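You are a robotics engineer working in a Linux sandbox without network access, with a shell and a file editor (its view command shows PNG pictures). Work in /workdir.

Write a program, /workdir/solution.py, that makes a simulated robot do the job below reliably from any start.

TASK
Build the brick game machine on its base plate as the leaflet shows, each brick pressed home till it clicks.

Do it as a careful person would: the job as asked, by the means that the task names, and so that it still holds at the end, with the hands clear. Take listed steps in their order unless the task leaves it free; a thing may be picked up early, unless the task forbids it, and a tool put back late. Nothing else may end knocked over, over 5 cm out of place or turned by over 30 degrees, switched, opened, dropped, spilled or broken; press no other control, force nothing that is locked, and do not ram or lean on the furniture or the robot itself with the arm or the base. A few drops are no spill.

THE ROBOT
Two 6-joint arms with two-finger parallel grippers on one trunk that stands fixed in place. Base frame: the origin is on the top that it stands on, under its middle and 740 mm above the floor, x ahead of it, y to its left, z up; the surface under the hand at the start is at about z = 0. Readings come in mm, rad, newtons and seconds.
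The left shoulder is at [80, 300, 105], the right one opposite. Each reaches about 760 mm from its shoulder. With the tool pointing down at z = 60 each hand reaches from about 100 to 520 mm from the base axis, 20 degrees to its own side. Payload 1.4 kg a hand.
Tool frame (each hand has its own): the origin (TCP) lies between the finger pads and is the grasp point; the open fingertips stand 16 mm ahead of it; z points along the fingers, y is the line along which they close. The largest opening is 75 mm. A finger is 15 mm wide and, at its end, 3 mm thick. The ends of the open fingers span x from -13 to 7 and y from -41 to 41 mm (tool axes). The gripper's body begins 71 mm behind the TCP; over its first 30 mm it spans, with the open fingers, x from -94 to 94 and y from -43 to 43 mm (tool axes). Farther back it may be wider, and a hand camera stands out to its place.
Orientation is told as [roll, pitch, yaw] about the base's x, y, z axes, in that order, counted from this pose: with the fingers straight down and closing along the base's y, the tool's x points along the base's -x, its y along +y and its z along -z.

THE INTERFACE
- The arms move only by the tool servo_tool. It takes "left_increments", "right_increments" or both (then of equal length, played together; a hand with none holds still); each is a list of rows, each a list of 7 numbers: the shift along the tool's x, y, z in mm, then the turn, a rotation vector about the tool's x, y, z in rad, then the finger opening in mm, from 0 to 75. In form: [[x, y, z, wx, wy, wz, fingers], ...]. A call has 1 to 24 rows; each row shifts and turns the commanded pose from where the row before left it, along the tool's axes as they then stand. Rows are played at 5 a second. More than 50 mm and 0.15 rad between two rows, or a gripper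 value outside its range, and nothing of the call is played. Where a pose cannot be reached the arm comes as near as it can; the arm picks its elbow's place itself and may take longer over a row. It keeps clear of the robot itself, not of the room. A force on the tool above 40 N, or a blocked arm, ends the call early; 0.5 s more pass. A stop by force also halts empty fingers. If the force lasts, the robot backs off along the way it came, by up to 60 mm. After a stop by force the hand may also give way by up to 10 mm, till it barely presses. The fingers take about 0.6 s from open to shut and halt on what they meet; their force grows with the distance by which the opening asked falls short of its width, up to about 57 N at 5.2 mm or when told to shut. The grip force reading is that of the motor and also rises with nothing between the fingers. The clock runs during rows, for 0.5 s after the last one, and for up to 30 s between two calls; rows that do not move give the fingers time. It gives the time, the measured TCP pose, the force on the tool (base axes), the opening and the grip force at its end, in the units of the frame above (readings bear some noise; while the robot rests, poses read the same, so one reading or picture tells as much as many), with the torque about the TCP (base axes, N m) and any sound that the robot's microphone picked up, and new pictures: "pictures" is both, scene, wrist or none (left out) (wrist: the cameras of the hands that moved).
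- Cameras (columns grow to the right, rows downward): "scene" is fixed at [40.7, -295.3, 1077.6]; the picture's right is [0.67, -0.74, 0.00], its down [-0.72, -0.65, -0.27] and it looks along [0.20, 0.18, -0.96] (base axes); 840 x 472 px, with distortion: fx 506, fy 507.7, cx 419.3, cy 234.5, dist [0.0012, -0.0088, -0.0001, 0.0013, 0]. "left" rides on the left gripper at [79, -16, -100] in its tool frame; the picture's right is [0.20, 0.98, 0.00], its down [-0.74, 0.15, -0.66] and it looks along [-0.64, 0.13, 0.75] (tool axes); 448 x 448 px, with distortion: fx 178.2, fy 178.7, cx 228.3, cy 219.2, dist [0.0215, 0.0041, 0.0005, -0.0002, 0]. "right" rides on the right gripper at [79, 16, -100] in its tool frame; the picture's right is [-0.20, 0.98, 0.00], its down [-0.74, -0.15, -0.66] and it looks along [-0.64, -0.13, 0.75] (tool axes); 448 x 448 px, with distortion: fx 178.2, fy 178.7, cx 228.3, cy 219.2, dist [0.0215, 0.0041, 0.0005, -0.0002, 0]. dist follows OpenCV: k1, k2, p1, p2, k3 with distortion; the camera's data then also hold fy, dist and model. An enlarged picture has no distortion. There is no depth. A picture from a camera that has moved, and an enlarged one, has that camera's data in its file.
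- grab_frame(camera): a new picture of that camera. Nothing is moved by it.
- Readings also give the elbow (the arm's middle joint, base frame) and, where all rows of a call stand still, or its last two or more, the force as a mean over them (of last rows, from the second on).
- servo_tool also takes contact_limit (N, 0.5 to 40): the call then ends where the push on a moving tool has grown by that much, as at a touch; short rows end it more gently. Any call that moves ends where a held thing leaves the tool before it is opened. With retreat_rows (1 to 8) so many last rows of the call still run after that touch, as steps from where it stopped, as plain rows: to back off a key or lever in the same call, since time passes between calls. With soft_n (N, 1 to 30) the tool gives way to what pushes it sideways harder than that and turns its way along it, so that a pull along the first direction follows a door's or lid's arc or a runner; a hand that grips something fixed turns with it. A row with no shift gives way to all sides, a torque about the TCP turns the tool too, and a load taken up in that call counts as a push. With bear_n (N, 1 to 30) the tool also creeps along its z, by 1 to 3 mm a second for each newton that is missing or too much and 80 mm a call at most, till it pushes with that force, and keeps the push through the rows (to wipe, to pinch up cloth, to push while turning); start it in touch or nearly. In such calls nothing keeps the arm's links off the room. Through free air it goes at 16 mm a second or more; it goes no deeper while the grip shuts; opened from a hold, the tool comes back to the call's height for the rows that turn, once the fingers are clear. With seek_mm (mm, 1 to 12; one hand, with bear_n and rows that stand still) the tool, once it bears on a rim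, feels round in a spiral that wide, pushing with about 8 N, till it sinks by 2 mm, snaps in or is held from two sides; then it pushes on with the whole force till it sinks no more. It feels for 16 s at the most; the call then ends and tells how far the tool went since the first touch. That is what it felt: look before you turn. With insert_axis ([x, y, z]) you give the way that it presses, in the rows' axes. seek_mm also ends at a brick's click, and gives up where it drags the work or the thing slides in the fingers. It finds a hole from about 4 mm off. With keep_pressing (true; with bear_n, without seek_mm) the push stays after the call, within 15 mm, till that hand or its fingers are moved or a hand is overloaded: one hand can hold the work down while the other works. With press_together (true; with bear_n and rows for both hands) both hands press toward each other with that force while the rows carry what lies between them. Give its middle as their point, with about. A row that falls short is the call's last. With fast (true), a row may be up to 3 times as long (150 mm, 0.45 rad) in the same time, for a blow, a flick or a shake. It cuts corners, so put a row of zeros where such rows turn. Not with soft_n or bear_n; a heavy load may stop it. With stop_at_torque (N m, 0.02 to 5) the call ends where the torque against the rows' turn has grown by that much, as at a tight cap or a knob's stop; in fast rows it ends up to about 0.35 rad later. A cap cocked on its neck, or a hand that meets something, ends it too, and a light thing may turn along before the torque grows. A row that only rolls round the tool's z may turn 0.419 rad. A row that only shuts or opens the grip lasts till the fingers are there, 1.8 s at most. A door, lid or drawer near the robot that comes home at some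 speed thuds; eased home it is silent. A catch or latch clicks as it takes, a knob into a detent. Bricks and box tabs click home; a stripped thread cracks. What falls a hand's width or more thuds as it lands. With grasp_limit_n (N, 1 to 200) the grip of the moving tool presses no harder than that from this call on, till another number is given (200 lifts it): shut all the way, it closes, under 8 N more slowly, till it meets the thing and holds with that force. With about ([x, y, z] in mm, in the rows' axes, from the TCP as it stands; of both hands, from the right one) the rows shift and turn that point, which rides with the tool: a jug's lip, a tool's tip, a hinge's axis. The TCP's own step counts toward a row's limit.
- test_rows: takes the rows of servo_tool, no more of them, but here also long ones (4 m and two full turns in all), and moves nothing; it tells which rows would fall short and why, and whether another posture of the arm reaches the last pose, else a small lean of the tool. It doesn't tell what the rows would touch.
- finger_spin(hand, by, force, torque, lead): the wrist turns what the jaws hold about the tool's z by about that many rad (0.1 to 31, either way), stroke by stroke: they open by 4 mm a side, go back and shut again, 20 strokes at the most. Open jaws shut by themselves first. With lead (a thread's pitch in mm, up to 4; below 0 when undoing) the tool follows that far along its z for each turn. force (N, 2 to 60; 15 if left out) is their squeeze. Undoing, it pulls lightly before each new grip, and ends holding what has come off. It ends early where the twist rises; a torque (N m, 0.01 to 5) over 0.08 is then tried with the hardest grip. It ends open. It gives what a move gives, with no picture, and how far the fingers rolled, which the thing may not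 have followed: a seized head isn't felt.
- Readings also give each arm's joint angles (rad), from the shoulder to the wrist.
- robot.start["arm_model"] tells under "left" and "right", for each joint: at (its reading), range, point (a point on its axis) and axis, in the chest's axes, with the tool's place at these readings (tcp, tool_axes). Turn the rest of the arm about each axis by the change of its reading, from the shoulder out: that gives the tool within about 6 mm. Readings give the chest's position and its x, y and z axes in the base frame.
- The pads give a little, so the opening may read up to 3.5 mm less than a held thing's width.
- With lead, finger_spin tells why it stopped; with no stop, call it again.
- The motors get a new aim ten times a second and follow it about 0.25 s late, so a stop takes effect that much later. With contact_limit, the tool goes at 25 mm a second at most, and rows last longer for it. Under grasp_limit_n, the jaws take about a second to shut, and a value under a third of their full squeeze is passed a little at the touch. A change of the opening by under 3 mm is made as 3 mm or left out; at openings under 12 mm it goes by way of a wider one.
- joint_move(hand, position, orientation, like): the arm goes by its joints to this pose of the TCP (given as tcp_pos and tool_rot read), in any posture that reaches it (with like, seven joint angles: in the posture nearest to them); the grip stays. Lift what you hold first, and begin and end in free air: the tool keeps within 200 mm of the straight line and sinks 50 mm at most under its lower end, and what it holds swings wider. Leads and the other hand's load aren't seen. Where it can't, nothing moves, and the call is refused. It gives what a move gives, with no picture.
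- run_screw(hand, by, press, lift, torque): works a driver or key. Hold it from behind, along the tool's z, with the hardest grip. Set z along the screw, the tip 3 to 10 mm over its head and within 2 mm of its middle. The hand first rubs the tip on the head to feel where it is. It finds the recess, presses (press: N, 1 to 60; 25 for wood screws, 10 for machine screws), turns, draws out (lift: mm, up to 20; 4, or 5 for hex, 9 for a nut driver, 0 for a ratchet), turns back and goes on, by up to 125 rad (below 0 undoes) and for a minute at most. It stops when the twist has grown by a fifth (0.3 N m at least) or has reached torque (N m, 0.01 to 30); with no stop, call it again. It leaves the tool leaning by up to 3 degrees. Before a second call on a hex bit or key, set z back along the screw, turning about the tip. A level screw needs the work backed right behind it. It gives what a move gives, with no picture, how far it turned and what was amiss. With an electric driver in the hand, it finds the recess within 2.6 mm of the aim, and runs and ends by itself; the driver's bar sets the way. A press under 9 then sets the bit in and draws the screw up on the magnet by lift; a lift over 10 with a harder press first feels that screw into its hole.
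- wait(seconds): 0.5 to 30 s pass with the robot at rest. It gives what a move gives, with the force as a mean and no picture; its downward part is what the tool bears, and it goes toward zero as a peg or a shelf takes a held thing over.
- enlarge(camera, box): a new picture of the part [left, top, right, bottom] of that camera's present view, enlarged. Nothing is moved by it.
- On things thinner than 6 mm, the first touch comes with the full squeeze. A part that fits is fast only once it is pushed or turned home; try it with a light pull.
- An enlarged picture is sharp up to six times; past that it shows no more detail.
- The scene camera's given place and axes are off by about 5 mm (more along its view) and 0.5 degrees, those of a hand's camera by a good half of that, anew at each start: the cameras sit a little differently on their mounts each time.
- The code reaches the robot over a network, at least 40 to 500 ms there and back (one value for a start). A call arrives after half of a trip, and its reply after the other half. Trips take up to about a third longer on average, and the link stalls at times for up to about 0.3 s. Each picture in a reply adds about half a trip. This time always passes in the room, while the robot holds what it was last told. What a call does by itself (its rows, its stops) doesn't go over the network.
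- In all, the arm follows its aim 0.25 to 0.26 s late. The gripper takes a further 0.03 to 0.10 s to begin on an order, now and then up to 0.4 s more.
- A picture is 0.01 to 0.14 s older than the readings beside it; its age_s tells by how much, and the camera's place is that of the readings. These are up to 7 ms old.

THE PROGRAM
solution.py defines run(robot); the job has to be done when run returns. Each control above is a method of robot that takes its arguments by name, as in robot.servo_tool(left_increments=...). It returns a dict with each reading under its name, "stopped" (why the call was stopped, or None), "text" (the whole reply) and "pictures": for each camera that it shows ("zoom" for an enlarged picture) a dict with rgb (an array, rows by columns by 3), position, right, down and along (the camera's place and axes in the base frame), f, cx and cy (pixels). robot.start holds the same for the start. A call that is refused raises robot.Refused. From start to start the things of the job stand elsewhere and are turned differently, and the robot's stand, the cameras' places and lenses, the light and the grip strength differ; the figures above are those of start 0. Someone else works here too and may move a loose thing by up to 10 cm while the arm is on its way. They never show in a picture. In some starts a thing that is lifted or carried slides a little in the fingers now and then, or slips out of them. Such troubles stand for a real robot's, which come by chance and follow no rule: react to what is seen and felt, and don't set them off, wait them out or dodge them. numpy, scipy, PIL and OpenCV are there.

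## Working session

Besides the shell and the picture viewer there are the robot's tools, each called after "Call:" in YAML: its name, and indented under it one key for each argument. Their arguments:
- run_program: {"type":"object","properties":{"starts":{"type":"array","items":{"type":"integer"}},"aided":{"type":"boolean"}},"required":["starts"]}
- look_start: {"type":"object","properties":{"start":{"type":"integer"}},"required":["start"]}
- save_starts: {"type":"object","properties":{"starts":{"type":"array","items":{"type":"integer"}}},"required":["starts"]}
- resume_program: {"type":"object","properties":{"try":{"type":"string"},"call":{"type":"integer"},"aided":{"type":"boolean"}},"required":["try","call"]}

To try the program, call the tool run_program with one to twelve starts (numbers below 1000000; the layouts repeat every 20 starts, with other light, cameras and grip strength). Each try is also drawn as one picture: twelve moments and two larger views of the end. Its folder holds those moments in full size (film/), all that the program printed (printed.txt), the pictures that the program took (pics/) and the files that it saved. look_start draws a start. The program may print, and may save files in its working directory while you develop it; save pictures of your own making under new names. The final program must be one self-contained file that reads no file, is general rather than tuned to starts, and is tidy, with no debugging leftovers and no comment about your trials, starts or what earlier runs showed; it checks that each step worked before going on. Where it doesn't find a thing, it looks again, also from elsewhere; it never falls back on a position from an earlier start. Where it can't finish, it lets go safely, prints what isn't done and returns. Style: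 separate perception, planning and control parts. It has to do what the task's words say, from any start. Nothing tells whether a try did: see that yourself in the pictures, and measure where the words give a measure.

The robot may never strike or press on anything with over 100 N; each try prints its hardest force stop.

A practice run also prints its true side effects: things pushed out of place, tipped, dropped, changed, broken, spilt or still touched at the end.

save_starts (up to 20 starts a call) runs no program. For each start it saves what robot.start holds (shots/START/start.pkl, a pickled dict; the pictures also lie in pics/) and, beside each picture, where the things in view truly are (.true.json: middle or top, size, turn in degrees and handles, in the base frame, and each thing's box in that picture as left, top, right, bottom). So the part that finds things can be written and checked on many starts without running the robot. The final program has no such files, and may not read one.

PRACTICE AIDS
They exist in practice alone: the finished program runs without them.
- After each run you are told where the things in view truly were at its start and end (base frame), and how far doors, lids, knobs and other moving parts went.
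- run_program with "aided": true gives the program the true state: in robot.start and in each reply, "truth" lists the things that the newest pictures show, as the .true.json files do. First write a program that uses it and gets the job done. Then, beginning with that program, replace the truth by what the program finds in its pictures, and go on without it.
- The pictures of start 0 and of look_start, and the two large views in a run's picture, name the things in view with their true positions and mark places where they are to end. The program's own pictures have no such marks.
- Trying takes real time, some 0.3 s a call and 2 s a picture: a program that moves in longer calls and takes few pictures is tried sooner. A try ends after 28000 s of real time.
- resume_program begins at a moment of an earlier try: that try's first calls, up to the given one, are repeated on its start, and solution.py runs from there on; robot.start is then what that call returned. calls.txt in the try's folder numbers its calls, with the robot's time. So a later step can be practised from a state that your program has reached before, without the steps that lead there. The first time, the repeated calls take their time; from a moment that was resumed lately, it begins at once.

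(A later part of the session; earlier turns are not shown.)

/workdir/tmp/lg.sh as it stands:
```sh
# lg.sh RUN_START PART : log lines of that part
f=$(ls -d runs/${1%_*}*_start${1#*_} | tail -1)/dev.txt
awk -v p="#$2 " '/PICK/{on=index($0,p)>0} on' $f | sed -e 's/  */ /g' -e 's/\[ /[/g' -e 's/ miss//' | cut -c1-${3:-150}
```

Call:
run_program:
  starts: [700,701,702,704,706,708,709,710,711,712,714,719]

```text
start 700: the program ran to its end; ended at 2031 s after 1544 calls; force stops 0; side effects: none; picture: runs/048_start700/film.png
truly, at the start (base frame, mm): grey base plate middle [312.0, -235.0, 14.0], turned -80.0 degrees; purple two-by-four brick middle [379.0, 136.0, 21.0], turned 146.0 degrees; purple two-by-four brick middle [501.0, 166.0, 21.0], turned -173.0 degrees; black two-by-two brick middle [336.0, -119.0, 21.0], turned 75.0 degrees; purple two-by-four brick middle [506.0, 18.0, 21.0], turned 79.0 degrees; purple one-by-two brick middle [89.0, -455.0, 12.0], turned 110.0 degrees; purple two-by-four brick middle [486.0, -87.0, 21.0], turned -148.0 degrees; purple two-by-four brick middle [216.0, 164.0, 17.0], turned -91.0 degrees; purple one-by-four brick middle [229.0, -538.0, 21.0], turned 55.0 degrees; teal two-by-four sloped brick middle [368.0, -458.0, 21.0], turned 128.0 degrees; black two-by-four building plate middle [387.0, -106.0, 14.0], turned -88.0 degrees; red round brick middle [211.0, 17.0, 8.0], turned 88.0 degrees; white one-by-two building plate middle [156.0, -57.0, 5.0], turned -43.0 degrees; teal two-by-four brick middle [371.0, -546.0, 21.0], turned -122.0 degrees; purple one-by-four brick middle [261.0, -129.0, 21.0], turned 0.0 degrees; yellow two-by-four brick middle [474.0, -476.0, 21.0], turned 86.0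 degrees
truly, at the end (base frame, mm): grey base plate middle [321.0, -233.0, 14.0], turned -81.0 degrees; purple two-by-four brick middle [305.0, -236.0, 27.0], turned 99.0 degrees; purple two-by-four brick middle [323.0, -249.0, 66.0], turned -171.0 degrees; black two-by-two brick middle [305.0, -236.0, 46.0], turned 9.0 degrees; purple two-by-four brick middle [318.0, -217.0, 66.0], turned -171.0 degrees; purple one-by-two brick middle [309.0, -259.0, 46.0], turned 9.0 degrees; teal two-by-four sloped brick middle [321.0, -233.0, 85.0], turned -171.0 degrees; black two-by-four building plate middle [289.0, -238.0, 78.0], turned -81.0 degrees; red round brick middle [278.0, -216.0, 91.0], turned -166.0 degrees; white one-by-two building plate middle [284.0, -255.0, 85.0], turned -81.0 degrees; teal two-by-four brick middle [337.0, -231.0, 104.0], turned -81.0 degrees; yellow two-by-four brick middle [321.0, -233.0, 123.0], turned 99.0 degrees; purple two-by-four building plate middle [337.0, -231.0, 136.0], turned 99.0 degrees; beige project board middle [376.0, -216.0, 5.0], turned -90.0 degrees
built 17 t 2031 cpu 228

start 701: the program ran to its end; ended at 1914 s after 1217 calls; force stops 0; side effects: none; picture: runs/048_start701/film.png
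truly, at the start (base frame, mm): grey base plate middle [390.0, -184.0, 14.0], turned 28.0 degrees; purple two-by-four brick middle [539.0, 45.0, 18.0], turned -5.0 degrees; purple two-by-four brick middle [334.0, 195.0, 12.0], turned 175.0 degrees; black two-by-two brick middle [385.0, -41.0, 21.0], turned -55.0 degrees; purple two-by-four brick middle [253.0, 147.0, 21.0], turned 60.0 degrees; purple one-by-two brick middle [273.0, -602.0, 21.0], turned -28.0 degrees; purple one-by-two brick middle [299.0, -346.0, 21.0], turned 157.0 degrees; purple two-by-four brick middle [492.0, -73.0, 21.0], turned -88.0 degrees; purple two-by-four brick middle [392.0, 82.0, 21.0], turned -73.0 degrees; purple one-by-four brick middle [102.0, -477.0, 12.0], turned -103.0 degrees; teal two-by-four sloped brick middle [369.0, -556.0, 21.0], turned -166.0 degrees; black two-by-four building plate middle [357.0, -430.0, 14.0], turned 54.0 degrees; red round brick middle [255.0, -269.0, 21.0], turned 122.0 degrees; white one-by-two building plate middle [162.0, 82.0, 5.0], turned -43.0 degrees; teal two-by-four brick middle [385.0, -291.0, 21.0], turned 172.0 degrees; purple one-by-four brick middle [222.0, -141.0, 20.0], turned 154.0 degrees
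truly, at the end (base frame, mm): grey base plate middle [396.0, -183.0, 14.0], turned 29.0 degrees; purple two-by-four brick middle [404.0, -197.0, 66.0], turned 29.0 degrees; purple two-by-four brick middle [388.0, -169.0, 66.0], turned 29.0 degrees; black two-by-two brick middle [382.0, -191.0, 46.0], turned -61.0 degrees; purple two-by-four brick middle [410.0, -175.0, 27.0], turned -61.0 degrees; purple one-by-two brick middle [394.0, -212.0, 46.0], turned -150.0 degrees; purple one-by-two brick middle [370.0, -170.0, 46.0], turned 29.0 degrees; purple two-by-four brick middle [382.0, -191.0, 27.0], turned -61.0 degrees; purple two-by-four brick middle [410.0, -175.0, 46.0], turned 119.0 degrees; teal two-by-four sloped brick middle [396.0, -183.0, 85.0], turned -151.0 degrees; black two-by-four building plate middle [368.0, -199.0, 78.0], turned 119.0 degrees; red round brick middle [349.0, -182.0, 91.0], turned 62.0 degrees; white one-by-two building plate middle [369.0, -216.0, 85.0], turned -60.0 degrees; teal two-by-four brick middle [410.0, -175.0, 104.0], turned -61.0 degrees; yellow two-by-four brick middle [396.0, -183.0, 123.0], turned 119.0 degrees; purple two-by-four building plate middle [410.0, -175.0, 136.0], turned 119.0 degrees
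built 17 t 1914 cpu 145

start 702: the program ran to its end; ended at 1437 s after 1082 calls; force stops 0; side effects: none; picture: runs/048_start702/film.png
truly, at the start (base frame, mm): grey base plate middle [340.0, -116.0, 14.0], turned -88.0 degrees; purple two-by-four brick middle [438.0, 128.0, 21.0], turned 87.0 degrees; purple two-by-four brick middle [443.0, 301.0, 18.0], turned 143.0 degrees; black two-by-two brick middle [330.0, -11.0, 21.0], turned 81.0 degrees; purple two-by-four brick middle [264.0, 306.0, 12.0], turned -3.0 degrees; purple one-by-two brick middle [303.0, -430.0, 21.0], turned -151.0 degrees; purple one-by-two brick middle [173.0, -194.0, 12.0], turned 88.0 degrees; purple two-by-four brick middle [457.0, -51.0, 21.0], turned -81.0 degrees; purple two-by-four brick middle [334.0, 63.0, 21.0], turned -70.0 degrees; purple one-by-four brick middle [177.0, -380.0, 12.0], turned -40.0 degrees; teal two-by-four sloped brick middle [457.0, -388.0, 21.0], turned 108.0 degrees; black two-by-four building plate middle [396.0, -223.0, 14.0], turned -54.0 degrees; red round brick middle [100.0, 133.0, 12.0], turned -161.0 degrees; white one-by-two building plate middle [270.0, -219.0, 14.0], turned 167.0 degrees; teal two-by-four brick middle [340.0, -363.0, 21.0], turned 89.0 degrees; purple one-by-four brick middle [262.0, 21.0, 21.0], turned -29.0 degrees
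truly, at the end (base frame, mm): grey base plate middle [338.0, -107.0, 14.0], turned -88.0 degrees; purple two-by-four brick middle [354.0, -106.0, 46.0], turned 92.0 degrees; purple two-by-four brick middle [339.0, -123.0, 66.0], turned 2.0 degrees; purple two-by-four brick middle [338.0, -91.0, 66.0], turned -178.0 degrees; purple one-by-two brick middle [322.0, -83.0, 46.0], turned 2.0 degrees; purple one-by-two brick middle [323.0, -131.0, 46.0], turned 2.0 degrees; purple two-by-four brick middle [322.0, -107.0, 27.0], turned -88.0 degrees; purple two-by-four brick middle [354.0, -106.0, 27.0], turned -88.0 degrees; purple one-by-four brick middle [362.0, -106.0, 123.0], turned -88.0 degrees; teal two-by-four sloped brick middle [338.0, -107.0, 85.0], turned -178.0 degrees; black two-by-four building plate middle [306.0, -108.0, 78.0], turned -88.0 degrees; red round brick middle [298.0, -84.0, 91.0], turned 94.0 degrees; white one-by-two building plate middle [299.0, -124.0, 85.0], turned 92.0 degrees; teal two-by-four brick middle [354.0, -106.0, 104.0], turned -88.0 degrees; purple one-by-four brick middle [362.0, -106.0, 85.0], turned 92.0 degrees; yellow two-by-four brick middle [338.0, -107.0, 123.0], turned 92.0 degrees
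built 17 t 1437 cpu 130

start 704: the program ran to its end; ended at 3097 s after 2036 calls; force stops 0; side effects: none; picture: runs/048_start704/film.png
truly, at the start (base frame, mm): grey base plate middle [381.0, -220.0, 14.0], turned -79.0 degrees; purple two-by-four brick middle [344.0, 196.0, 17.0], turned -180.0 degrees; purple two-by-four brick middle [508.0, 108.0, 21.0], turned -21.0 degrees; black two-by-two brick middle [340.0, 131.0, 21.0], turned 77.0 degrees; purple two-by-four brick middle [457.0, 201.0, 18.0], turned 73.0 degrees; purple one-by-two brick middle [94.0, -429.0, 12.0], turned 9.0 degrees; purple two-by-four brick middle [489.0, -247.0, 21.0], turned -84.0 degrees; purple two-by-four brick middle [363.0, -84.0, 21.0], turned 48.0 degrees; purple one-by-four brick middle [151.0, -543.0, 12.0], turned 91.0 degrees; teal two-by-four sloped brick middle [418.0, -545.0, 21.0], turned -175.0 degrees; black two-by-four building plate middle [383.0, -462.0, 14.0], turned 125.0 degrees; red round brick middle [113.0, -54.0, 12.0], turned 41.0 degrees; white one-by-two building plate middle [154.0, -9.0, 5.0], turned -173.0 degrees; teal two-by-four brick middle [359.0, -343.0, 21.0], turned 89.0 degrees; purple one-by-four brick middle [270.0, -56.0, 21.0], turned -108.0 degrees; yellow two-by-four brick middle [347.0, -557.0, 21.0], turned -9.0 degrees
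truly, at the end (base frame, mm): grey base plate middle [393.0, -215.0, 14.0], turned -77.0 degrees; purple two-by-four brick middle [408.0, -211.0, 46.0], turned -77.0 degrees; purple two-by-four brick middle [396.0, -230.0, 66.0], turned 13.0 degrees; black two-by-two brick middle [377.0, -218.0, 46.0], turned 13.0 degrees; purple two-by-four brick middle [389.0, -199.0, 66.0], turned -167.0 degrees; purple one-by-two brick middle [382.0, -242.0, 46.0], turned 13.0 degrees; purple two-by-four brick middle [377.0, -218.0, 27.0], turned -77.0 degrees; teal two-by-four sloped brick middle [393.0, -215.0, 85.0], turned -167.0 degrees; black two-by-four building plate middle [361.0, -222.0, 78.0], turned 103.0 degrees; red round brick middle [348.0, -200.0, 91.0], turned -37.0 degrees; white one-by-two building plate middle [357.0, -239.0, 85.0], turned 103.0 degrees; teal two-by-four brick middle [408.0, -211.0, 104.0], turned 103.0 degrees; yellow two-by-four brick middle [393.0, -215.0, 123.0], turned 103.0 degrees; purple two-by-four building plate middle [409.0, -211.0, 136.0], turned 103.0 degrees; beige project board middle [376.0, -215.0, 5.0], turned -90.0 degrees
built 17 t 3097 cpu 367

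start 706: the program ran to its end; ended at 1772 s after 1361 calls; force stops 0; side effects: none; picture: runs/048_start706/film.png
truly, at the start (base frame, mm): grey base plate middle [271.0, -157.0, 14.0], turned -178.0 degrees; purple two-by-four brick middle [481.0, 171.0, 19.0], turned -112.0 degrees; purple two-by-four brick middle [341.0, 217.0, 21.0], turned -137.0 degrees; black two-by-two brick middle [292.0, -36.0, 21.0], turned -127.0 degrees; purple two-by-four brick middle [392.0, 293.0, 17.0], turned 1.0 degrees; purple one-by-two brick middle [137.0, -86.0, 12.0], turned -26.0 degrees; purple two-by-four brick middle [403.0, -129.0, 21.0], turned 18.0 degrees; purple two-by-four brick middle [272.0, 98.0, 21.0], turned 92.0 degrees; teal two-by-four sloped brick middle [286.0, -373.0, 21.0], turned 27.0 degrees; black two-by-four building plate middle [345.0, -301.0, 14.0], turned -169.0 degrees; red round brick middle [161.0, -235.0, 8.0], turned -92.0 degrees; white one-by-two building plate middle [196.0, 225.0, 14.0], turned 168.0 degrees; teal two-by-four brick middle [271.0, -271.0, 21.0], turned 93.0 degrees; purple one-by-four brick middle [81.0, 146.0, 12.0], turned -159.0 degrees; yellow two-by-four brick middle [370.0, -373.0, 21.0], turned 47.0 degrees; purple two-by-four building plate middle [375.0, 122.0, 14.0], turned -90.0 degrees
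truly, at the end (base frame, mm): grey base plate middle [276.0, -161.0, 14.0], turned -178.0 degrees; purple two-by-four brick middle [276.0, -177.0, 66.0], turned -178.0 degrees; purple two-by-four brick middle [292.0, -160.0, 46.0], turned 92.0 degrees; purple two-by-four brick middle [275.0, -145.0, 66.0], turned -178.0 degrees; purple one-by-two brick middle [259.0, -138.0, 46.0], turned 2.0 degrees; purple two-by-four brick middle [292.0, -160.0, 27.0], turned 92.0 degrees; purple two-by-four brick middle [260.0, -162.0, 27.0], turned 92.0 degrees; purple one-by-four brick middle [300.0, -160.0, 85.0], turned -88.0 degrees; teal two-by-four sloped brick middle [276.0, -161.0, 85.0], turned -178.0 degrees; black two-by-four building plate middle [244.0, -162.0, 78.0], turned -87.0 degrees; red round brick middle [235.0, -139.0, 91.0], turned 29.0 degrees; white one-by-two building plate middle [236.0, -179.0, 85.0], turned 92.0 degrees; teal two-by-four brick middle [292.0, -160.0, 104.0], turned -88.0 degrees; purple one-by-four brick middle [300.0, -160.0, 123.0], turned -88.0 degrees; yellow two-by-four brick middle [276.0, -161.0, 123.0], turned 93.0 degrees; purple two-by-four building plate middle [292.0, -160.0, 136.0], turned -88.0 degrees
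built 17 t 1772 cpu 210

start 708: the program ran to its end; ended at 2072 s after 1489 calls; force stops 0; side effects: none; picture: runs/048_start708/film.png
truly, at the start (base frame, mm): grey base plate middle [319.0, -134.0, 14.0], turned -124.0 degrees; purple two-by-four brick middle [472.0, 128.0, 21.0], turned 3.0 degrees; purple two-by-four brick middle [321.0, 280.0, 21.0], turned 137.0 degrees; black two-by-two brick middle [324.0, 108.0, 21.0], turned 136.0 degrees; purple two-by-four brick middle [388.0, 52.0, 21.0], turned -176.0 degrees; purple one-by-two brick middle [250.0, -280.0, 21.0], turned -78.0 degrees; purple two-by-four brick middle [443.0, -38.0, 21.0], turned -151.0 degrees; purple two-by-four brick middle [213.0, 286.0, 16.0], turned 83.0 degrees; purple one-by-four brick middle [203.0, -482.0, 17.0], turned 129.0 degrees; teal two-by-four sloped brick middle [314.0, -345.0, 21.0], turned 173.0 degrees; black two-by-four building plate middle [380.0, -431.0, 14.0], turned 173.0 degrees; red round brick middle [211.0, -101.0, 12.0], turned -55.0 degrees; white one-by-two building plate middle [187.0, -256.0, 5.0], turned -3.0 degrees; teal two-by-four brick middle [321.0, -266.0, 21.0], turned 93.0 degrees; purple one-by-four brick middle [216.0, 213.0, 19.0], turned 41.0 degrees; yellow two-by-four brick middle [471.0, -402.0, 21.0], turned -114.0 degrees
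truly, at the end (base frame, mm): grey base plate middle [324.0, -139.0, 14.0], turned -125.0 degrees; purple two-by-four brick middle [337.0, -148.0, 46.0], turned 55.0 degrees; purple two-by-four brick middle [333.0, -126.0, 66.0], turned 145.0 degrees; black two-by-two brick middle [311.0, -130.0, 46.0], turned 55.0 degrees; purple two-by-four brick middle [311.0, -130.0, 27.0], turned 55.0 degrees; purple one-by-two brick middle [297.0, -150.0, 46.0], turned 145.0 degrees; purple two-by-four brick middle [315.0, -152.0, 66.0], turned -35.0 degrees; purple one-by-four brick middle [344.0, -153.0, 85.0], turned -125.0 degrees; teal two-by-four sloped brick middle [324.0, -139.0, 85.0], turned 145.0 degrees; black two-by-four building plate middle [298.0, -121.0, 78.0], turned -125.0 degrees; red round brick middle [305.0, -97.0, 91.0], turned 42.0 degrees; white one-by-two building plate middle [282.0, -129.0, 85.0], turned 55.0 degrees; teal two-by-four brick middle [337.0, -148.0, 104.0], turned -125.0 degrees; purple one-by-four brick middle [344.0, -153.0, 123.0], turned 55.0 degrees; yellow two-by-four brick middle [324.0, -139.0, 123.0], turned -125.0 degrees; purple two-by-four building plate middle [337.0, -148.0, 136.0], turned -125.0 degrees
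2072 Not confirmed: 1 of the parts gave no click, even when pressed again
built 17 t 2072 cpu 178

start 709: the program ran to its end; ended at 1585 s after 1244 calls; force stops 0; side effects: none; picture: runs/048_start709/film.png
truly, at the start (base frame, mm): grey base plate middle [362.0, -28.0, 14.0], turned 39.0 degrees; purple two-by-four brick middle [371.0, 323.0, 21.0], turned 16.0 degrees; purple two-by-four brick middle [473.0, 171.0, 21.0], turned 75.0 degrees; black two-by-two brick middle [367.0, 101.0, 21.0], turned -92.0 degrees; purple two-by-four brick middle [523.0, 305.0, 21.0], turned 62.0 degrees; purple one-by-two brick middle [243.0, -346.0, 21.0], turned -141.0 degrees; purple one-by-two brick middle [191.0, -85.0, 12.0], turned -126.0 degrees; purple two-by-four brick middle [513.0, -108.0, 21.0], turned -97.0 degrees; purple two-by-four brick middle [326.0, 210.0, 21.0], turned 168.0 degrees; purple one-by-four brick middle [207.0, -430.0, 17.0], turned 130.0 degrees; teal two-by-four sloped brick middle [410.0, -349.0, 21.0], turned -46.0 degrees; black two-by-four building plate middle [406.0, -166.0, 14.0], turned 74.0 degrees; red round brick middle [135.0, 144.0, 12.0], turned -172.0 degrees; white one-by-two building plate middle [138.0, -135.0, 5.0], turned -75.0 degrees; teal two-by-four brick middle [318.0, -173.0, 21.0], turned 155.0 degrees; purple one-by-four brick middle [179.0, 106.0, 12.0], turned -170.0 degrees
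truly, at the end (base frame, mm): grey base plate middle [364.0, -24.0, 14.0], turned 39.0 degrees; purple two-by-four brick middle [376.0, -14.0, 27.0], turned -51.0 degrees; purple two-by-four brick middle [351.0, -34.0, 27.0], turned 129.0 degrees; black two-by-two brick middle [351.0, -34.0, 46.0], turned -51.0 degrees; purple two-by-four brick middle [354.0, -11.0, 66.0], turned 39.0 degrees; purple one-by-two brick middle [336.0, -15.0, 46.0], turned -141.0 degrees; purple two-by-four brick middle [374.0, -36.0, 66.0], turned 39.0 degrees; purple two-by-four brick middle [376.0, -14.0, 46.0], turned 129.0 degrees; purple one-by-four brick middle [382.0, -9.0, 123.0], turned -51.0 degrees; teal two-by-four sloped brick middle [364.0, -24.0, 85.0], turned -141.0 degrees; black two-by-four building plate middle [339.0, -44.0, 78.0], turned 129.0 degrees; red round brick middle [318.0, -30.0, 91.0], turned 64.0 degrees; white one-by-two building plate middle [343.0, -61.0, 85.0], turned 129.0 degrees; teal two-by-four brick middle [376.0, -14.0, 104.0], turned 129.0 degrees; purple one-by-four brick middle [382.0, -9.0, 85.0], turned 129.0 degrees; yellow two-by-four brick middle [364.0, -24.0, 123.0], turned -51.0 degrees
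built 17 t 1584 cpu 149

start 710: the program ran to its end; ended at 1589 s after 1300 calls; force stops 0; side effects: none; picture: runs/048_start710/film.png
truly, at the start (base frame, mm): grey base plate middle [349.0, -151.0, 14.0], turned -106.0 degrees; purple two-by-four brick middle [539.0, 191.0, 18.0], turned -43.0 degrees; purple two-by-four brick middle [314.0, 91.0, 21.0], turned 52.0 degrees; black two-by-two brick middle [269.0, 275.0, 21.0], turned -37.0 degrees; purple two-by-four brick middle [503.0, 275.0, 21.0], turned -19.0 degrees; purple one-by-two brick middle [215.0, -193.0, 18.0], turned 144.0 degrees; purple two-by-four brick middle [446.0, -5.0, 21.0], turned -127.0 degrees; purple two-by-four brick middle [407.0, 293.0, 19.0], turned 96.0 degrees; purple one-by-four brick middle [211.0, -354.0, 18.0], turned -162.0 degrees; teal two-by-four sloped brick middle [312.0, -401.0, 21.0], turned -177.0 degrees; black two-by-four building plate middle [443.0, -359.0, 14.0], turned -84.0 degrees; red round brick middle [197.0, 86.0, 12.0], turned 88.0 degrees; white one-by-two building plate middle [102.0, 147.0, 5.0], turned -172.0 degrees; teal two-by-four brick middle [365.0, -52.0, 21.0], turned -165.0 degrees; purple one-by-four brick middle [145.0, 44.0, 12.0], turned 134.0 degrees; yellow two-by-four brick middle [375.0, -398.0, 21.0], turned 96.0 degrees
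truly, at the end (base frame, mm): grey base plate middle [352.0, -158.0, 14.0], turned -105.0 degrees; purple two-by-four brick middle [348.0, -173.0, 66.0], turned -15.0 degrees; purple two-by-four brick middle [368.0, -162.0, 27.0], turned 75.0 degrees; black two-by-two brick middle [337.0, -154.0, 46.0], turned -105.0 degrees; purple two-by-four brick middle [368.0, -162.0, 46.0], turned -105.0 degrees; purple one-by-two brick middle [343.0, -130.0, 46.0], turned 165.0 degrees; purple one-by-two brick middle [330.0, -177.0, 46.0], turned -15.0 degrees; purple two-by-four brick middle [337.0, -154.0, 27.0], turned -105.0 degrees; purple two-by-four brick middle [356.0, -142.0, 66.0], turned -15.0 degrees; purple one-by-four brick middle [375.0, -164.0, 123.0], turned -105.0 degrees; teal two-by-four sloped brick middle [352.0, -158.0, 85.0], turned 165.0 degrees; black two-by-four building plate middle [321.0, -149.0, 78.0], turned -106.0 degrees; red round brick middle [320.0, -124.0, 91.0], turned -89.0 degrees; white one-by-two building plate middle [309.0, -163.0, 85.0], turned 74.0 degrees; teal two-by-four brick middle [368.0, -162.0, 104.0], turned -105.0 degrees; purple one-by-four brick middle [375.0, -164.0, 85.0], turned 75.0 degrees
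built 17 t 1589 cpu 160

start 711: the program ran to its end; ended at 1866 s after 1207 calls; force stops 0; side effects: none; picture: runs/048_start711/film.png
truly, at the start (base frame, mm): grey base plate middle [330.0, -62.0, 14.0], turned 86.0 degrees; purple two-by-four brick middle [445.0, 290.0, 20.0], turned -124.0 degrees; purple two-by-four brick middle [371.0, 275.0, 21.0], turned 90.0 degrees; black two-by-two brick middle [399.0, 34.0, 21.0], turned -59.0 degrees; purple two-by-four brick middle [520.0, 167.0, 21.0], turned 84.0 degrees; purple one-by-two brick middle [288.0, -460.0, 21.0], turned 150.0 degrees; purple one-by-two brick middle [199.0, -23.0, 8.0], turned -92.0 degrees; purple two-by-four brick middle [481.0, 71.0, 21.0], turned -3.0 degrees; purple two-by-four brick middle [427.0, 190.0, 21.0], turned -37.0 degrees; purple one-by-four brick middle [96.0, -459.0, 12.0], turned 2.0 degrees; teal two-by-four sloped brick middle [313.0, -387.0, 21.0], turned -174.0 degrees; black two-by-four building plate middle [335.0, -201.0, 14.0], turned 65.0 degrees; red round brick middle [187.0, -228.0, 12.0], turned -60.0 degrees; white one-by-two building plate middle [218.0, 132.0, 12.0], turned 170.0 degrees; teal two-by-four brick middle [488.0, -348.0, 21.0], turned 131.0 degrees; purple one-by-four brick middle [230.0, 214.0, 21.0], turned 118.0 degrees
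truly, at the end (base frame, mm): grey base plate middle [333.0, -64.0, 14.0], turned 88.0 degrees; purple two-by-four brick middle [334.0, -48.0, 66.0], turned 178.0 degrees; purple two-by-four brick middle [317.0, -64.0, 27.0], turned 88.0 degrees; purple two-by-four brick middle [333.0, -80.0, 66.0], turned -2.0 degrees; purple one-by-two brick middle [316.0, -88.0, 46.0], turned -2.0 degrees; purple two-by-four brick middle [349.0, -65.0, 46.0], turned -92.0 degrees; purple two-by-four brick middle [349.0, -65.0, 27.0], turned -92.0 degrees; purple one-by-four brick middle [357.0, -65.0, 85.0], turned 88.0 degrees; teal two-by-four sloped brick middle [333.0, -64.0, 85.0], turned 178.0 degrees; black two-by-four building plate middle [301.0, -63.0, 78.0], turned 88.0 degrees; red round brick middle [294.0, -39.0, 91.0], turned 4.0 degrees; white one-by-two building plate middle [293.0, -79.0, 85.0], turned 88.0 degrees; teal two-by-four brick middle [349.0, -65.0, 104.0], turned -92.0 degrees; purple one-by-four brick middle [357.0, -65.0, 123.0], turned 88.0 degrees; yellow two-by-four brick middle [333.0, -64.0, 123.0], turned -92.0 degrees; purple two-by-four building plate middle [349.0, -65.0, 136.0], turned 88.0 degrees
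built 17 t 1866 cpu 146

start 712: the program ran to its end; ended at 1746 s after 1329 calls; force stops 0; side effects: none; picture: runs/048_start712/film.png
truly, at the start (base frame, mm): grey base plate middle [336.0, -84.0, 14.0], turned 91.0 degrees; purple two-by-four brick middle [383.0, 24.0, 21.0], turned -68.0 degrees; purple two-by-four brick middle [371.0, 117.0, 21.0], turned 85.0 degrees; black two-by-two brick middle [385.0, -165.0, 21.0], turned -162.0 degrees; purple two-by-four brick middle [459.0, 239.0, 21.0], turned -48.0 degrees; purple one-by-two brick middle [243.0, -485.0, 21.0], turned -126.0 degrees; purple one-by-two brick middle [232.0, -82.0, 21.0], turned 88.0 degrees; purple two-by-four brick middle [458.0, -121.0, 21.0], turned -173.0 degrees; purple two-by-four brick middle [322.0, 104.0, 21.0], turned 92.0 degrees; purple one-by-four brick middle [146.0, -349.0, 12.0], turned -105.0 degrees; teal two-by-four sloped brick middle [396.0, -444.0, 21.0], turned 95.0 degrees; black two-by-four building plate middle [472.0, -405.0, 14.0], turned -63.0 degrees; red round brick middle [144.0, 189.0, 12.0], turned 52.0 degrees; white one-by-two building plate middle [237.0, -131.0, 14.0], turned -157.0 degrees; teal two-by-four brick middle [321.0, -266.0, 21.0], turned 93.0 degrees; purple one-by-four brick middle [124.0, 78.0, 12.0], turned 135.0 degrees
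truly, at the end (base frame, mm): grey base plate middle [344.0, -86.0, 14.0], turned 95.0 degrees; purple two-by-four brick middle [345.0, -102.0, 66.0], turned 5.0 degrees; purple two-by-four brick middle [360.0, -84.0, 46.0], turned -85.0 degrees; purple two-by-four brick middle [342.0, -70.0, 66.0], turned -175.0 degrees; purple one-by-four brick middle [368.0, -84.0, 123.0], turned -85.0 degrees; teal two-by-four sloped brick middle [344.0, -86.0, 85.0], turned -175.0 degrees; black two-by-four building plate middle [312.0, -89.0, 78.0], turned -85.0 degrees; red round brick middle [302.0, -65.0, 91.0], turned 103.0 degrees; white one-by-two building plate middle [305.0, -105.0, 85.0], turned 95.0 degrees; teal two-by-four brick middle [360.0, -84.0, 104.0], turned 95.0 degrees; purple one-by-four brick middle [368.0, -84.0, 85.0], turned 95.0 degrees; yellow two-by-four brick middle [344.0, -86.0, 123.0], turned 95.0 degrees; purple two-by-four building plate middle [360.0, -84.0, 136.0], turned 95.0 degrees; beige project board middle [376.0, -115.0, 5.0], turned -90.0 degrees
1746 Not confirmed: 1 of the parts gave no click, even when pressed again
built 17 t 1746 cpu 144

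start 714: the program ran to its end; ended at 1714 s after 1254 calls; force stops 1, the hardest at 40 N; side effects: none; picture: runs/048_start714/film.png
truly, at the start (base frame, mm): grey base plate middle [382.0, -222.0, 14.0], turned -18.0 degrees; purple two-by-four brick middle [320.0, 88.0, 21.0], turned 54.0 degrees; purple two-by-four brick middle [382.0, -112.0, 21.0], turned 82.0 degrees; black two-by-two brick middle [395.0, 35.0, 21.0], turned -146.0 degrees; purple two-by-four brick middle [473.0, 82.0, 21.0], turned 143.0 degrees; purple one-by-two brick middle [192.0, -554.0, 12.0], turned 143.0 degrees; purple one-by-two brick middle [218.0, -268.0, 8.0], turned 104.0 degrees; purple two-by-four brick middle [484.0, -18.0, 21.0], turned 118.0 degrees; purple two-by-four brick middle [326.0, -7.0, 21.0], turned 93.0 degrees; purple one-by-four brick middle [99.0, -515.0, 12.0], turned -52.0 degrees; teal two-by-four sloped brick middle [447.0, -551.0, 21.0], turned 9.0 degrees; black two-by-four building plate middle [479.0, -465.0, 14.0], turned 163.0 degrees; red round brick middle [258.0, -155.0, 21.0], turned -152.0 degrees; white one-by-two building plate middle [150.0, -291.0, 5.0], turned 11.0 degrees; teal two-by-four brick middle [395.0, -313.0, 21.0], turned 3.0 degrees; purple one-by-four brick middle [205.0, -24.0, 8.0], turned 84.0 degrees
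truly, at the end (base frame, mm): grey base plate middle [383.0, -221.0, 14.0], turned -19.0 degrees; purple two-by-four brick middle [399.0, -226.0, 46.0], turned 71.0 degrees; purple two-by-four brick middle [368.0, -216.0, 27.0], turned 71.0 degrees; black two-by-two brick middle [368.0, -216.0, 46.0], turned 161.0 degrees; purple two-by-four brick middle [389.0, -206.0, 66.0], turned 161.0 degrees; purple one-by-two brick middle [376.0, -193.0, 46.0], turned -19.0 degrees; purple one-by-two brick middle [361.0, -239.0, 46.0], turned -19.0 degrees; purple two-by-four brick middle [378.0, -236.0, 66.0], turned 161.0 degrees; purple two-by-four brick middle [399.0, -226.0, 27.0], turned 71.0 degrees; purple one-by-four brick middle [406.0, -229.0, 85.0], turned 71.0 degrees; teal two-by-four sloped brick middle [384.0, -221.0, 85.0], turned 161.0 degrees; black two-by-four building plate middle [353.0, -211.0, 78.0], turned -109.0 degrees; red round brick middle [353.0, -185.0, 91.0], turned -123.0 degrees; white one-by-two building plate middle [340.0, -223.0, 85.0], turned -108.0 degrees; teal two-by-four brick middle [399.0, -226.0, 104.0], turned 71.0 degrees; purple one-by-four brick middle [406.0, -229.0, 123.0], turned -109.0 degrees
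built 17 t 1714 cpu 200

start 719: the program ran to its end; ended at 1788 s after 1278 calls; force stops 0; side effects: none; picture: runs/048_start719/film.png
truly, at the start (base frame, mm): grey base plate middle [366.0, 6.0, 14.0], turned 68.0 degrees; purple two-by-four brick middle [426.0, 350.0, 21.0], turned -15.0 degrees; purple two-by-four brick middle [238.0, 382.0, 21.0], turned 162.0 degrees; black two-by-two brick middle [313.0, 110.0, 21.0], turned 118.0 degrees; purple two-by-four brick middle [500.0, 312.0, 21.0], turned -110.0 degrees; purple one-by-two brick middle [302.0, -390.0, 21.0], turned -2.0 degrees; purple one-by-two brick middle [240.0, 25.0, 21.0], turned 174.0 degrees; purple two-by-four brick middle [508.0, 31.0, 21.0], turned 114.0 degrees; purple two-by-four brick middle [322.0, 204.0, 21.0], turned 92.0 degrees; purple one-by-four brick middle [209.0, -234.0, 12.0], turned -86.0 degrees; teal two-by-four sloped brick middle [319.0, -286.0, 21.0], turned -26.0 degrees; black two-by-four building plate middle [466.0, -260.0, 14.0], turned 15.0 degrees; red round brick middle [114.0, 186.0, 12.0], turned 128.0 degrees; white one-by-two building plate middle [170.0, -126.0, 5.0], turned -71.0 degrees; teal two-by-four brick middle [363.0, -165.0, 21.0], turned -78.0 degrees; purple one-by-four brick middle [239.0, 129.0, 21.0], turned -125.0 degrees
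truly, at the end (base frame, mm): grey base plate middle [369.0, 11.0, 14.0], turned 66.0 degrees; purple two-by-four brick middle [354.0, 18.0, 27.0], turned -114.0 degrees; purple two-by-four brick middle [383.0, 5.0, 27.0], turned 66.0 degrees; black two-by-two brick middle [354.0, 18.0, 46.0], turned 156.0 degrees; purple two-by-four brick middle [375.0, 26.0, 66.0], turned 156.0 degrees; purple one-by-two brick middle [344.0, -4.0, 46.0], turned 156.0 degrees; purple two-by-four brick middle [362.0, -3.0, 66.0], turned -24.0 degrees; purple two-by-four brick middle [383.0, 5.0, 46.0], turned 66.0 degrees; purple one-by-four brick middle [391.0, 2.0, 123.0], turned -114.0 degrees; teal two-by-four sloped brick middle [369.0, 11.0, 85.0], turned 156.0 degrees; black two-by-four building plate middle [339.0, 24.0, 78.0], turned -114.0 degrees; red round brick middle [342.0, 49.0, 91.0], turned 33.0 degrees; white one-by-two building plate middle [326.0, 13.0, 85.0], turned 66.0 degrees; teal two-by-four brick middle [383.0, 5.0, 104.0], turned -114.0 degrees; purple one-by-four brick middle [391.0, 2.0, 85.0], turned -114.0 degrees; yellow two-by-four brick middle [369.0, 11.0, 123.0], turned 66.0 degrees
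built 17 t 1787 cpu 138
```

```bash
cd /workdir && python3 tmp/sm.py 048
```

```text
048_700: . 2R12pppppp3ppppppCF 3R4ppCpp 4R5pppp4ppppC 5R> 5R5ppCpp 6R> 6L> . 7R5ppppCF 8L> 8R10ppCpp 9R4ppCpp 10R4ppppCF 11R6pppp5ppppCf! 12R5XXp{a part of model has come loose}CF(insp) 12R8XXp{a part of model has come loose}CF(insp) 12R3XXp{a part of model has come loose}CF(insp) 12R3pppCppf! 13R>{closed} 13L>{closed} 13R>(look) 13R4pCppf! 14R4pppCpp 15R4ppCpp 16R5pCpp 17R3ppppCF(insp) T 2024
048_701: 1R4pCpp 2R3ppCpp 3R4ppCpp 4R7ppppCF 5R4ppCpp 6R4ppppCF 7R5ppppCF 8L> 8R3ppCpp 9R6pppCpp 10R3ppCpp 11R8ppppCFf! 12R7ppppCFf! 13R5ppCppf! 14R(look){lie} 14R5ppCpp 15R8pppCpp 16R4ppppCF 17L> 17R3ppCpp(insp) T 1903
048_702: 1R4pCpp 2R4ppppCF 3L8ppCpp 4R5ppCpp 5R4pppCpp 6R> 6R5ppCpp 7L5ppCpp 8L6ppCpp 9R4ppCpp 10R4ppCpp 11R6pCppf! 12R6ppCppf! 13R6p4pppCFf! 14R4ppppCF 15R7ppCpp 16R4ppCpp 17L> 17R4ppCpp(insp) T 1428
048_704: 1R4ppCpp 2R6ppppCF 3L> 3R5ppCpp 4R13ppppCF(sear) 5R>(look){lie} 5R>(look){lie} 5R> 5R4ppCpp 6R>{short}(sear)x3 6R> 6R9ppCpp 7L> 7R3ppppCF 8L> 8R4ppp5ppCpp 9R5ppCpp 10R4ppCpp 11R4pCppf! 12R5p4ppppCFf! 13R4p5pCppf! 14R8ppppCF 15R3pppCpp 16R4ppCpp 17R8pppCpp(insp) T 3085
048_706: 1R6ppppCF 2R5ppppCF 3L5ppCpp 4R6ppCpp 5L12ppCpp 6R4pppp5ppCpp 7L6ppCpp 8L> 8R4pppCpp 9R(look){lie} 9R3ppCpp 10R> 10R7ppppCF 11R8ppCppf! 12L> 12R7pCppf! 13R>{closed} 13R> 13L> 13R7pCppf! 14R3ppCpp 15L14pppp17ppppCF 16R4pppp3ppppCF 17R5ppCpp(insp) T 1763
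048_708: 1R6ppCpp 2R5ppCpp 3L5ppCpp 4R5ppppCF 5R6pppCpp 6R> 6R4ppCpp 7L5pppCpp 8L> 8R4ppCpp 9R3ppppCF 10R3ppppCF 11R8ppCppf! 12R> 12R4pp5pp5ppppXf!CXFCFf!f!f!x3f!f!(insp) 13R6p3pppCFf! 14R7ppppCF 15L> 15R5pppCpp 16R4ppCpp 17L> 17R5ppppCF(insp){Not confirmed: 1 of parts gave} T 2072
048_709: 1L6ppCpp 2L8ppppC 3L4ppppCF 4L7ppppCF 5L4pppp3ppCpp 6R> 6R4pppCpp 7L7ppCpp 8R5ppppCF 9L4ppCpp 10R> 10R5ppCpp 11R6ppCppf! 12R> 12R6ppCppf! 13R4p4pCppf! 14R6ppCpp 15R7ppppCF 16R3ppCpp 17L> 17R7ppCpp(insp) T 1576
048_710: 1R6ppCpp 2R4ppCpp 3L5ppppCF 4L6pppp7ppCpp 5R5ppCpp 6R>XCF(insp) . 7L6ppCpp 8L> 8R4ppppCF 9R4ppCpp 10R6ppppCF 11R5ppppCFf! 12R{fingers did not come into line} 12R4p8ppCppf! 13R14X7p{a part of model has come loose}CF(insp) 13R3Cppf! 14R2ppppCF 15R5ppppCF 16R4ppCpp 17R4pppCpp(insp) T 1581
048_711: 1L4ppCpp 2L6ppCpp 3L8ppCpp 4R4ppppCF 5R7ppppCF 6L> 6R4ppCpp 7L6ppCpp 8L5ppppCF 9R4pppCpp 10R4ppppCF 11R7ppCppf! 12L> 12R5ppCXpCF(insp) 13R6ppCppf! 14R8ppCpp 15L6ppCpp 16R4ppCpp 17L6ppppppCF(insp) T 1852
048_712: 1R4ppppCF 2R4ppppC 3L5ppCpp 4R5ppCpp 5L6pCpp 6R5ppCpp 7R5ppCpp 8L6ppppCF . 10R5ppCpp 11R5ppppCFf! 12R4ppppXCFXf!CFf!f!f!x3f!f!(insp) 13L5p3pCppf! 14R6ppppC 15R5pppppCF 16R4ppCpp 17L5ppppppCF(insp){Not confirmed: 1 of parts gave} T 1746
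048_714: 1R6ppCpp 2R6ppCpp 3R5ppCpp 4R6pCpp 5R7ppCpp 6R> 6R>(look) 6R3pCpp 7R5ppppCF(sear) 8R5pppC 9R5pCpp 10R> 10R6pCpp 11R6pCppf! 12R>{DROP}(look) 12R6p5ppppCXCFf!(insp) 13R5ppCppf! 14R4ppCpp 15R> 15R2ppCpp 16R3ppCpp 17L>{DROP}(look) 17R5ppppCF(insp) T 1703
048_719: 1L4ppCpp 2L3ppppCF 3L5ppCpp 4L5ppCpp 5L3pppppCF 6R4ppCpp 7L6ppCpp 8L> 8R5ppCpp 9R7ppCpp 10R4pXpCFf!f!f!CF(insp) 11R(look){lie} 11R7pppp4ppppCFf! 12L5pppCppf! 13L4pCppf! 14R5ppCpp 15R7pppCpp 16R> 16L4ppppC 17L3ppppCF(insp) T 1776
```

```bash
cd /workdir && sh tmp/lg.sh 048_708 12 | grep -v " land " | tail -n +6 | head -90
```

```text
[1079 c767 v214] PICK #12 white 1x2 plate [151. 0. 8.] y60 t2 s0.78 right own 44 cost 5.0 facing 1 pitch -0.30 studs True skew 0.00 None
[1086 c770 v215] found ['white 1x2 plate [150. 1. 9.] y60 t2 s0.82']
[1103 c785 v218] grasp err [0.4 -0.48 -0.44 -0.54 -0.31 0.03] pulses 6 s0.55
[1107 c789 v219] held 24.1 0.60 [0.06 0.1 -0.29 -0.89 -0.03 0.46]
[1114 c792 v220] appro 24.0 [-0.52 -2.68 26.53 -0.56 -0.36 0.72] 0.73 0.76 F [0.2 1.8 -3.5] W [279.8 -131.7 80.3] [0.1 -0.8] d0.0
[1127 c805 v225] push 3.5 [-0.3 -0.36 3.81 0.37 0.36 -0.47] 0.73 0.71 F [-3.1 -2.8 1.5] W [278.4 -131.6 79.7] [0.3 -0.8] d-0.0
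[1130 c807 v226] push 5.0 [-0.32 -0.38 3.85 0.4 0.54 -0.22] 0.74 0.71 F [-3. -2.8 4.8] W [278.5 -131.8 79.5] [0.3 -0.8] d-0.1
[1133 c809 v226] offset [0.15 0.15] after [-0.37 -0.7 ]
[1144 c821 v232] push 3.5 [0.07 0.16 4.47 0.2 0.31 0.36] 0.75 0.71 F [-4.1 -2.4 3.9] W [278.6 -131.7 79.7] [0.2 -0.7] d0.4
[1146 c823 v233] push 5.0 [0.06 0.21 4.44 0.12 0.39 0.56] 0.72 0.70 F [-1.8 -2. 4.8] W [278.5 -131.7 79.7] [0.2 -0.6] d0.3
[1149 c825 v233] offset [0.15 0. ] after [0.11 0.59]
[1159 c836 v239] push 3.5 [-0.25 -0.14 2.68 -0.38 0.15 0.77] 0.77 0.67 F [-4. -3.5 2.4] W [278.2 -131.7 79.8] [0.3 -0.6] d0.0
[1162 c838 v240] push 5.0 [-0.26 -0.2 2.44 -0.4 0.01 0.74] 0.73 0.68 F [-2.5 -2.1 4.4] W [278.3 -131.7 79.6] [0.2 -0.6] d-0.2
[1164 c840 v241] push 7.0 [-0.21 -0.18 0.34 -0.51 -0.4 0.76] 0.68 0.67 F [-2.3 -1.8 5.5] W [278.4 -132. 79.8] [0.2 -0.7] d-0.2
[1167 c842 v242] push 9.0 [-0.17 -0.16 0.34 -0.22 -0.53 0.54] 0.72 0.68 F [-4.2 -2.9 7.4] W [277.9 -131.5 79.4] [0.3 -0.6] d0.1
[1175 c848 v242] SEATED white 1x2 plate
[1190 c858 v243] tip 3.0 F [-3.9 -3. 1.7] [7.2 -41.3 81.4]
[1193 c859 v243] tip 4.5 F [-2.4 -0.8 3.9] [7.5 -41.3 81. ]
[1195 c860 v243] tip 6.0 F [-4.1 -1.4 5.4] [7.5 -41.2 80.9]
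[1197 c861 v243] HEARD pop | ['press_with_fingertips', 'press']
[1197 c861 v243] tip 7.5 F [-3.2 -1.7 6.4] [7.5 -41.3 80.7]
[1204 c867 v243] FINGERTIP white 1x2 plate [8. -40. 81.] False
[1214 c875 v244] HEARD click | ['press_with_fingertips', 'swing']
[1215 c876 v244] HEARD pop | ['press_with_fingertips', 'swing']
[1219 c878 v244] tip 3.0 F [-3.9 -1.7 4.1] [23.2 -40.4 81.2]
[1226 c884 v244] FINGERTIP white 1x2 plate [24. -40. 81.] True
[1237 c893 v245] tip 4.0 F [-3.4 -2.9 3.1] [-0.6 -24.9 74.4]
[1240 c894 v245] HEARD click | ['press_with_fingertips', 'press']
[1240 c894 v245] tip 9.0 F [-2.3 -1.7 8.2] [-0.3 -24.6 73.6]
[1242 c895 v245] tip 14.0 F [-3.4 -2.8 12.6] [-0.3 -24.4 72.9]
[1249 c901 v245] FINGERTIP black 2x4 plate [-0. -24. 74.] True
[1249 c901 v245] PRINT Step 8: the white 1x2 plate is on
[1258 c908 v246] tip 4.0 F [-5.5 -3.5 3.1] [-0.3 -24.3 74.1]
[1260 c909 v246] tip 9.0 F [-4.9 -2.8 8.2] [0.1 -24.3 73.4]
[1262 c910 v246] tip 14.0 F [-3.2 -2.1 13.5] [0.1 -24.5 73.2]
[1265 c911 v246] tip 19.0 F [-3.6 -1.7 19.1] [-0. -25. 72.6]
[1267 c912 v246] tip 24.0 F [-3.2 -2.5 22. ] [0.7 -24.7 69.5]
[1274 c918 v246] FINGERTIP black 2x4 plate [-0. -24. 74.] False
[1286 c927 v247] tip 4.0 F [-4.9 -2.2 3.2] [-16.1 -24. 74. ]
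[1288 c928 v247] tip 9.0 F [-4.2 -2.4 7.7] [-15.9 -23.9 73.5]
[1290 c929 v247] tip 14.0 F [-4.7 -3.1 13.8] [-15.5 -23.5 73.1]
[1292 c930 v247] tip 19.0 F [-3.1 -2. 18.9] [-15.5 -23.8 72.5]
[1294 c931 v247] tip 24.0 F [-2.7 -0.9 23.3] [-15.5 -24. 70.1]
[1300 c936 v247] FINGERTIP black 2x4 plate [-16. -24. 74.] False
[1312 c945 v248] tip 4.0 F [-4.6 -2.2 4. ] [16.3 -24.4 73.8]
[1314 c946 v248] tip 9.0 F [-5.2 -2.9 8.8] [16.5 -24.5 73.5]
[1316 c947 v248] tip 14.0 F [-3.7 -2.1 14.9] [16.7 -24.4 72.9]
[1318 c948 v248] tip 19.0 F [-4.4 -1.9 19.2] [16.9 -24.8 72.6]
[1320 c949 v248] tip 24.0 F [-1.9 -1.7 22.6] [17. -25.4 69.7]
[1325 c953 v248] FINGERTIP black 2x4 plate [16. -24. 74.] False
[1337 c962 v249] tip 4.0 F [-2.4 -2.1 3.3] [-0.2 4.3 87. ]
[1339 c963 v249] tip 9.0 F [-3.1 -2.6 9.1] [-0.3 3.4 86.4]
[1341 c964 v249] tip 14.0 F [-2.5 -2.2 14.1] [0.2 3.8 85.8]
[1343 c965 v249] tip 19.0 F [-2.8 -2.1 18.4] [0.1 3.8 85.6]
[1345 c966 v249] tip 24.0 F [-3. -1. 21.9] [0.6 4.2 82.5]
[1348 c967 v249] tip 29.0 F [-3.5 -1.9 26.4] [2.2 3.4 80.3]
[1350 c968 v249] tip 34.0 F [-4.6 -2.3 32.3] [2.1 3.3 79.6]
[1357 c974 v249] FINGERTIP teal sloped brick [0. 4. 87.] False
[1370 c984 v250] tip 4.0 F [-5. -2.9 1.4] [-15.7 4.9 86.9]
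[1372 c985 v250] tip 9.0 F [-4.5 -1.7 6.3] [-15.5 4.9 86.5]
[1374 c986 v250] tip 14.0 F [-5.5 -2.6 12.4] [-15.5 4.5 85.8]
[1376 c987 v250] tip 19.0 F [-4.6 -2.8 16.7] [-15.5 4.4 85.4]
[1378 c988 v250] tip 24.0 F [-3.8 -1.3 21.8] [-15.3 4.3 83.2]
[1380 c989 v250] tip 29.0 F [-4.5 -2.6 26.5] [-14.2 3.5 80.5]
[1382 c990 v250] tip 34.0 F [-4.4 -2.2 31.5] [-13.6 3.8 79.5]
[1390 c996 v250] FINGERTIP teal sloped brick [-16. 4. 87.] False
[1401 c1005 v251] tip 4.0 F [-3.7 -0.6 3. ] [16.3 4.6 86.5]
[1404 c1006 v251] tip 9.0 F [-5.6 -2.2 8.6] [16.2 4.6 86.1]
[1406 c1007 v251] tip 14.0 F [-3.8 -0.8 12.4] [16.1 4.5 85.5]
[1408 c1008 v251] tip 19.0 F [-3.6 -0.9 17.9] [16.1 3.8 85. ]
[1410 c1009 v251] tip 24.0 F [-2. -1.8 21.8] [16.3 3.6 82.2]
[1412 c1010 v251] tip 29.0 F [-4.3 -2.1 27.3] [17.3 2.7 80. ]
[1414 c1011 v251] tip 34.0 F [-6. -2.3 32.6] [17.5 2.8 79.8]
[1420 c1016 v251] FINGERTIP teal sloped brick [16. 4. 87.] False
[1431 c1024 v252] tip 4.0 F [-3.7 -2. 2.3] [-0.1 24.7 87. ]
[1433 c1025 v252] tip 9.0 F [-4.8 -1.4 7.1] [0.1 24.9 86.3]
[1435 c1026 v252] tip 14.0 F [-4.2 -1.8 12.7] [-0. 24.6 86. ]
[1437 c1027 v252] tip 19.0 F [-3.9 -1.8 18. ] [-0. 24.4 85.5]
[1439 c1028 v252] tip 24.0 F [-2.5 -1.6 22.4] [0.3 24.3 83.2]
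[1447 c1034 v252] FINGERTIP purple 1x4 brick [0. 24. 87.] False
[1458 c1043 v253] tip 4.0 F [-4.2 -0.1 3.6] [-14.9 23.8 87.2]
[1460 c1044 v253] tip 9.0 F [-5.3 -2.6 7.1] [-14.9 23.7 86.6]
[1462 c1045 v253] tip 14.0 F [-5.1 -2.7 12. ] [-14.6 23.7 86. ]
[1465 c1046 v253] tip 19.0 F [-4.6 -2.5 18.3] [-14.6 23.7 85.6]
[1467 c1047 v253] tip 24.0 F [-3.3 -1.7 21.7] [-14.6 23.2 83.3]
[1474 c1053 v253] FINGERTIP purple 1x4 brick [-16. 24. 87.] False
[1486 c1063 v254] tip 4.0 F [-3.5 -1.5 3. ] [16.1 24. 86.6]
[1489 c1064 v254] tip 9.0 F [-6. -2.4 8.2] [16.2 23.8 86. ]
[1491 c1065 v254] tip 14.0 F [-4. -1.2 13.6] [16.3 23.8 85.7]
[1493 c1066 v254] tip 19.0 F [-4.6 -0.2 19. ] [16.5 23.7 85.1]
```

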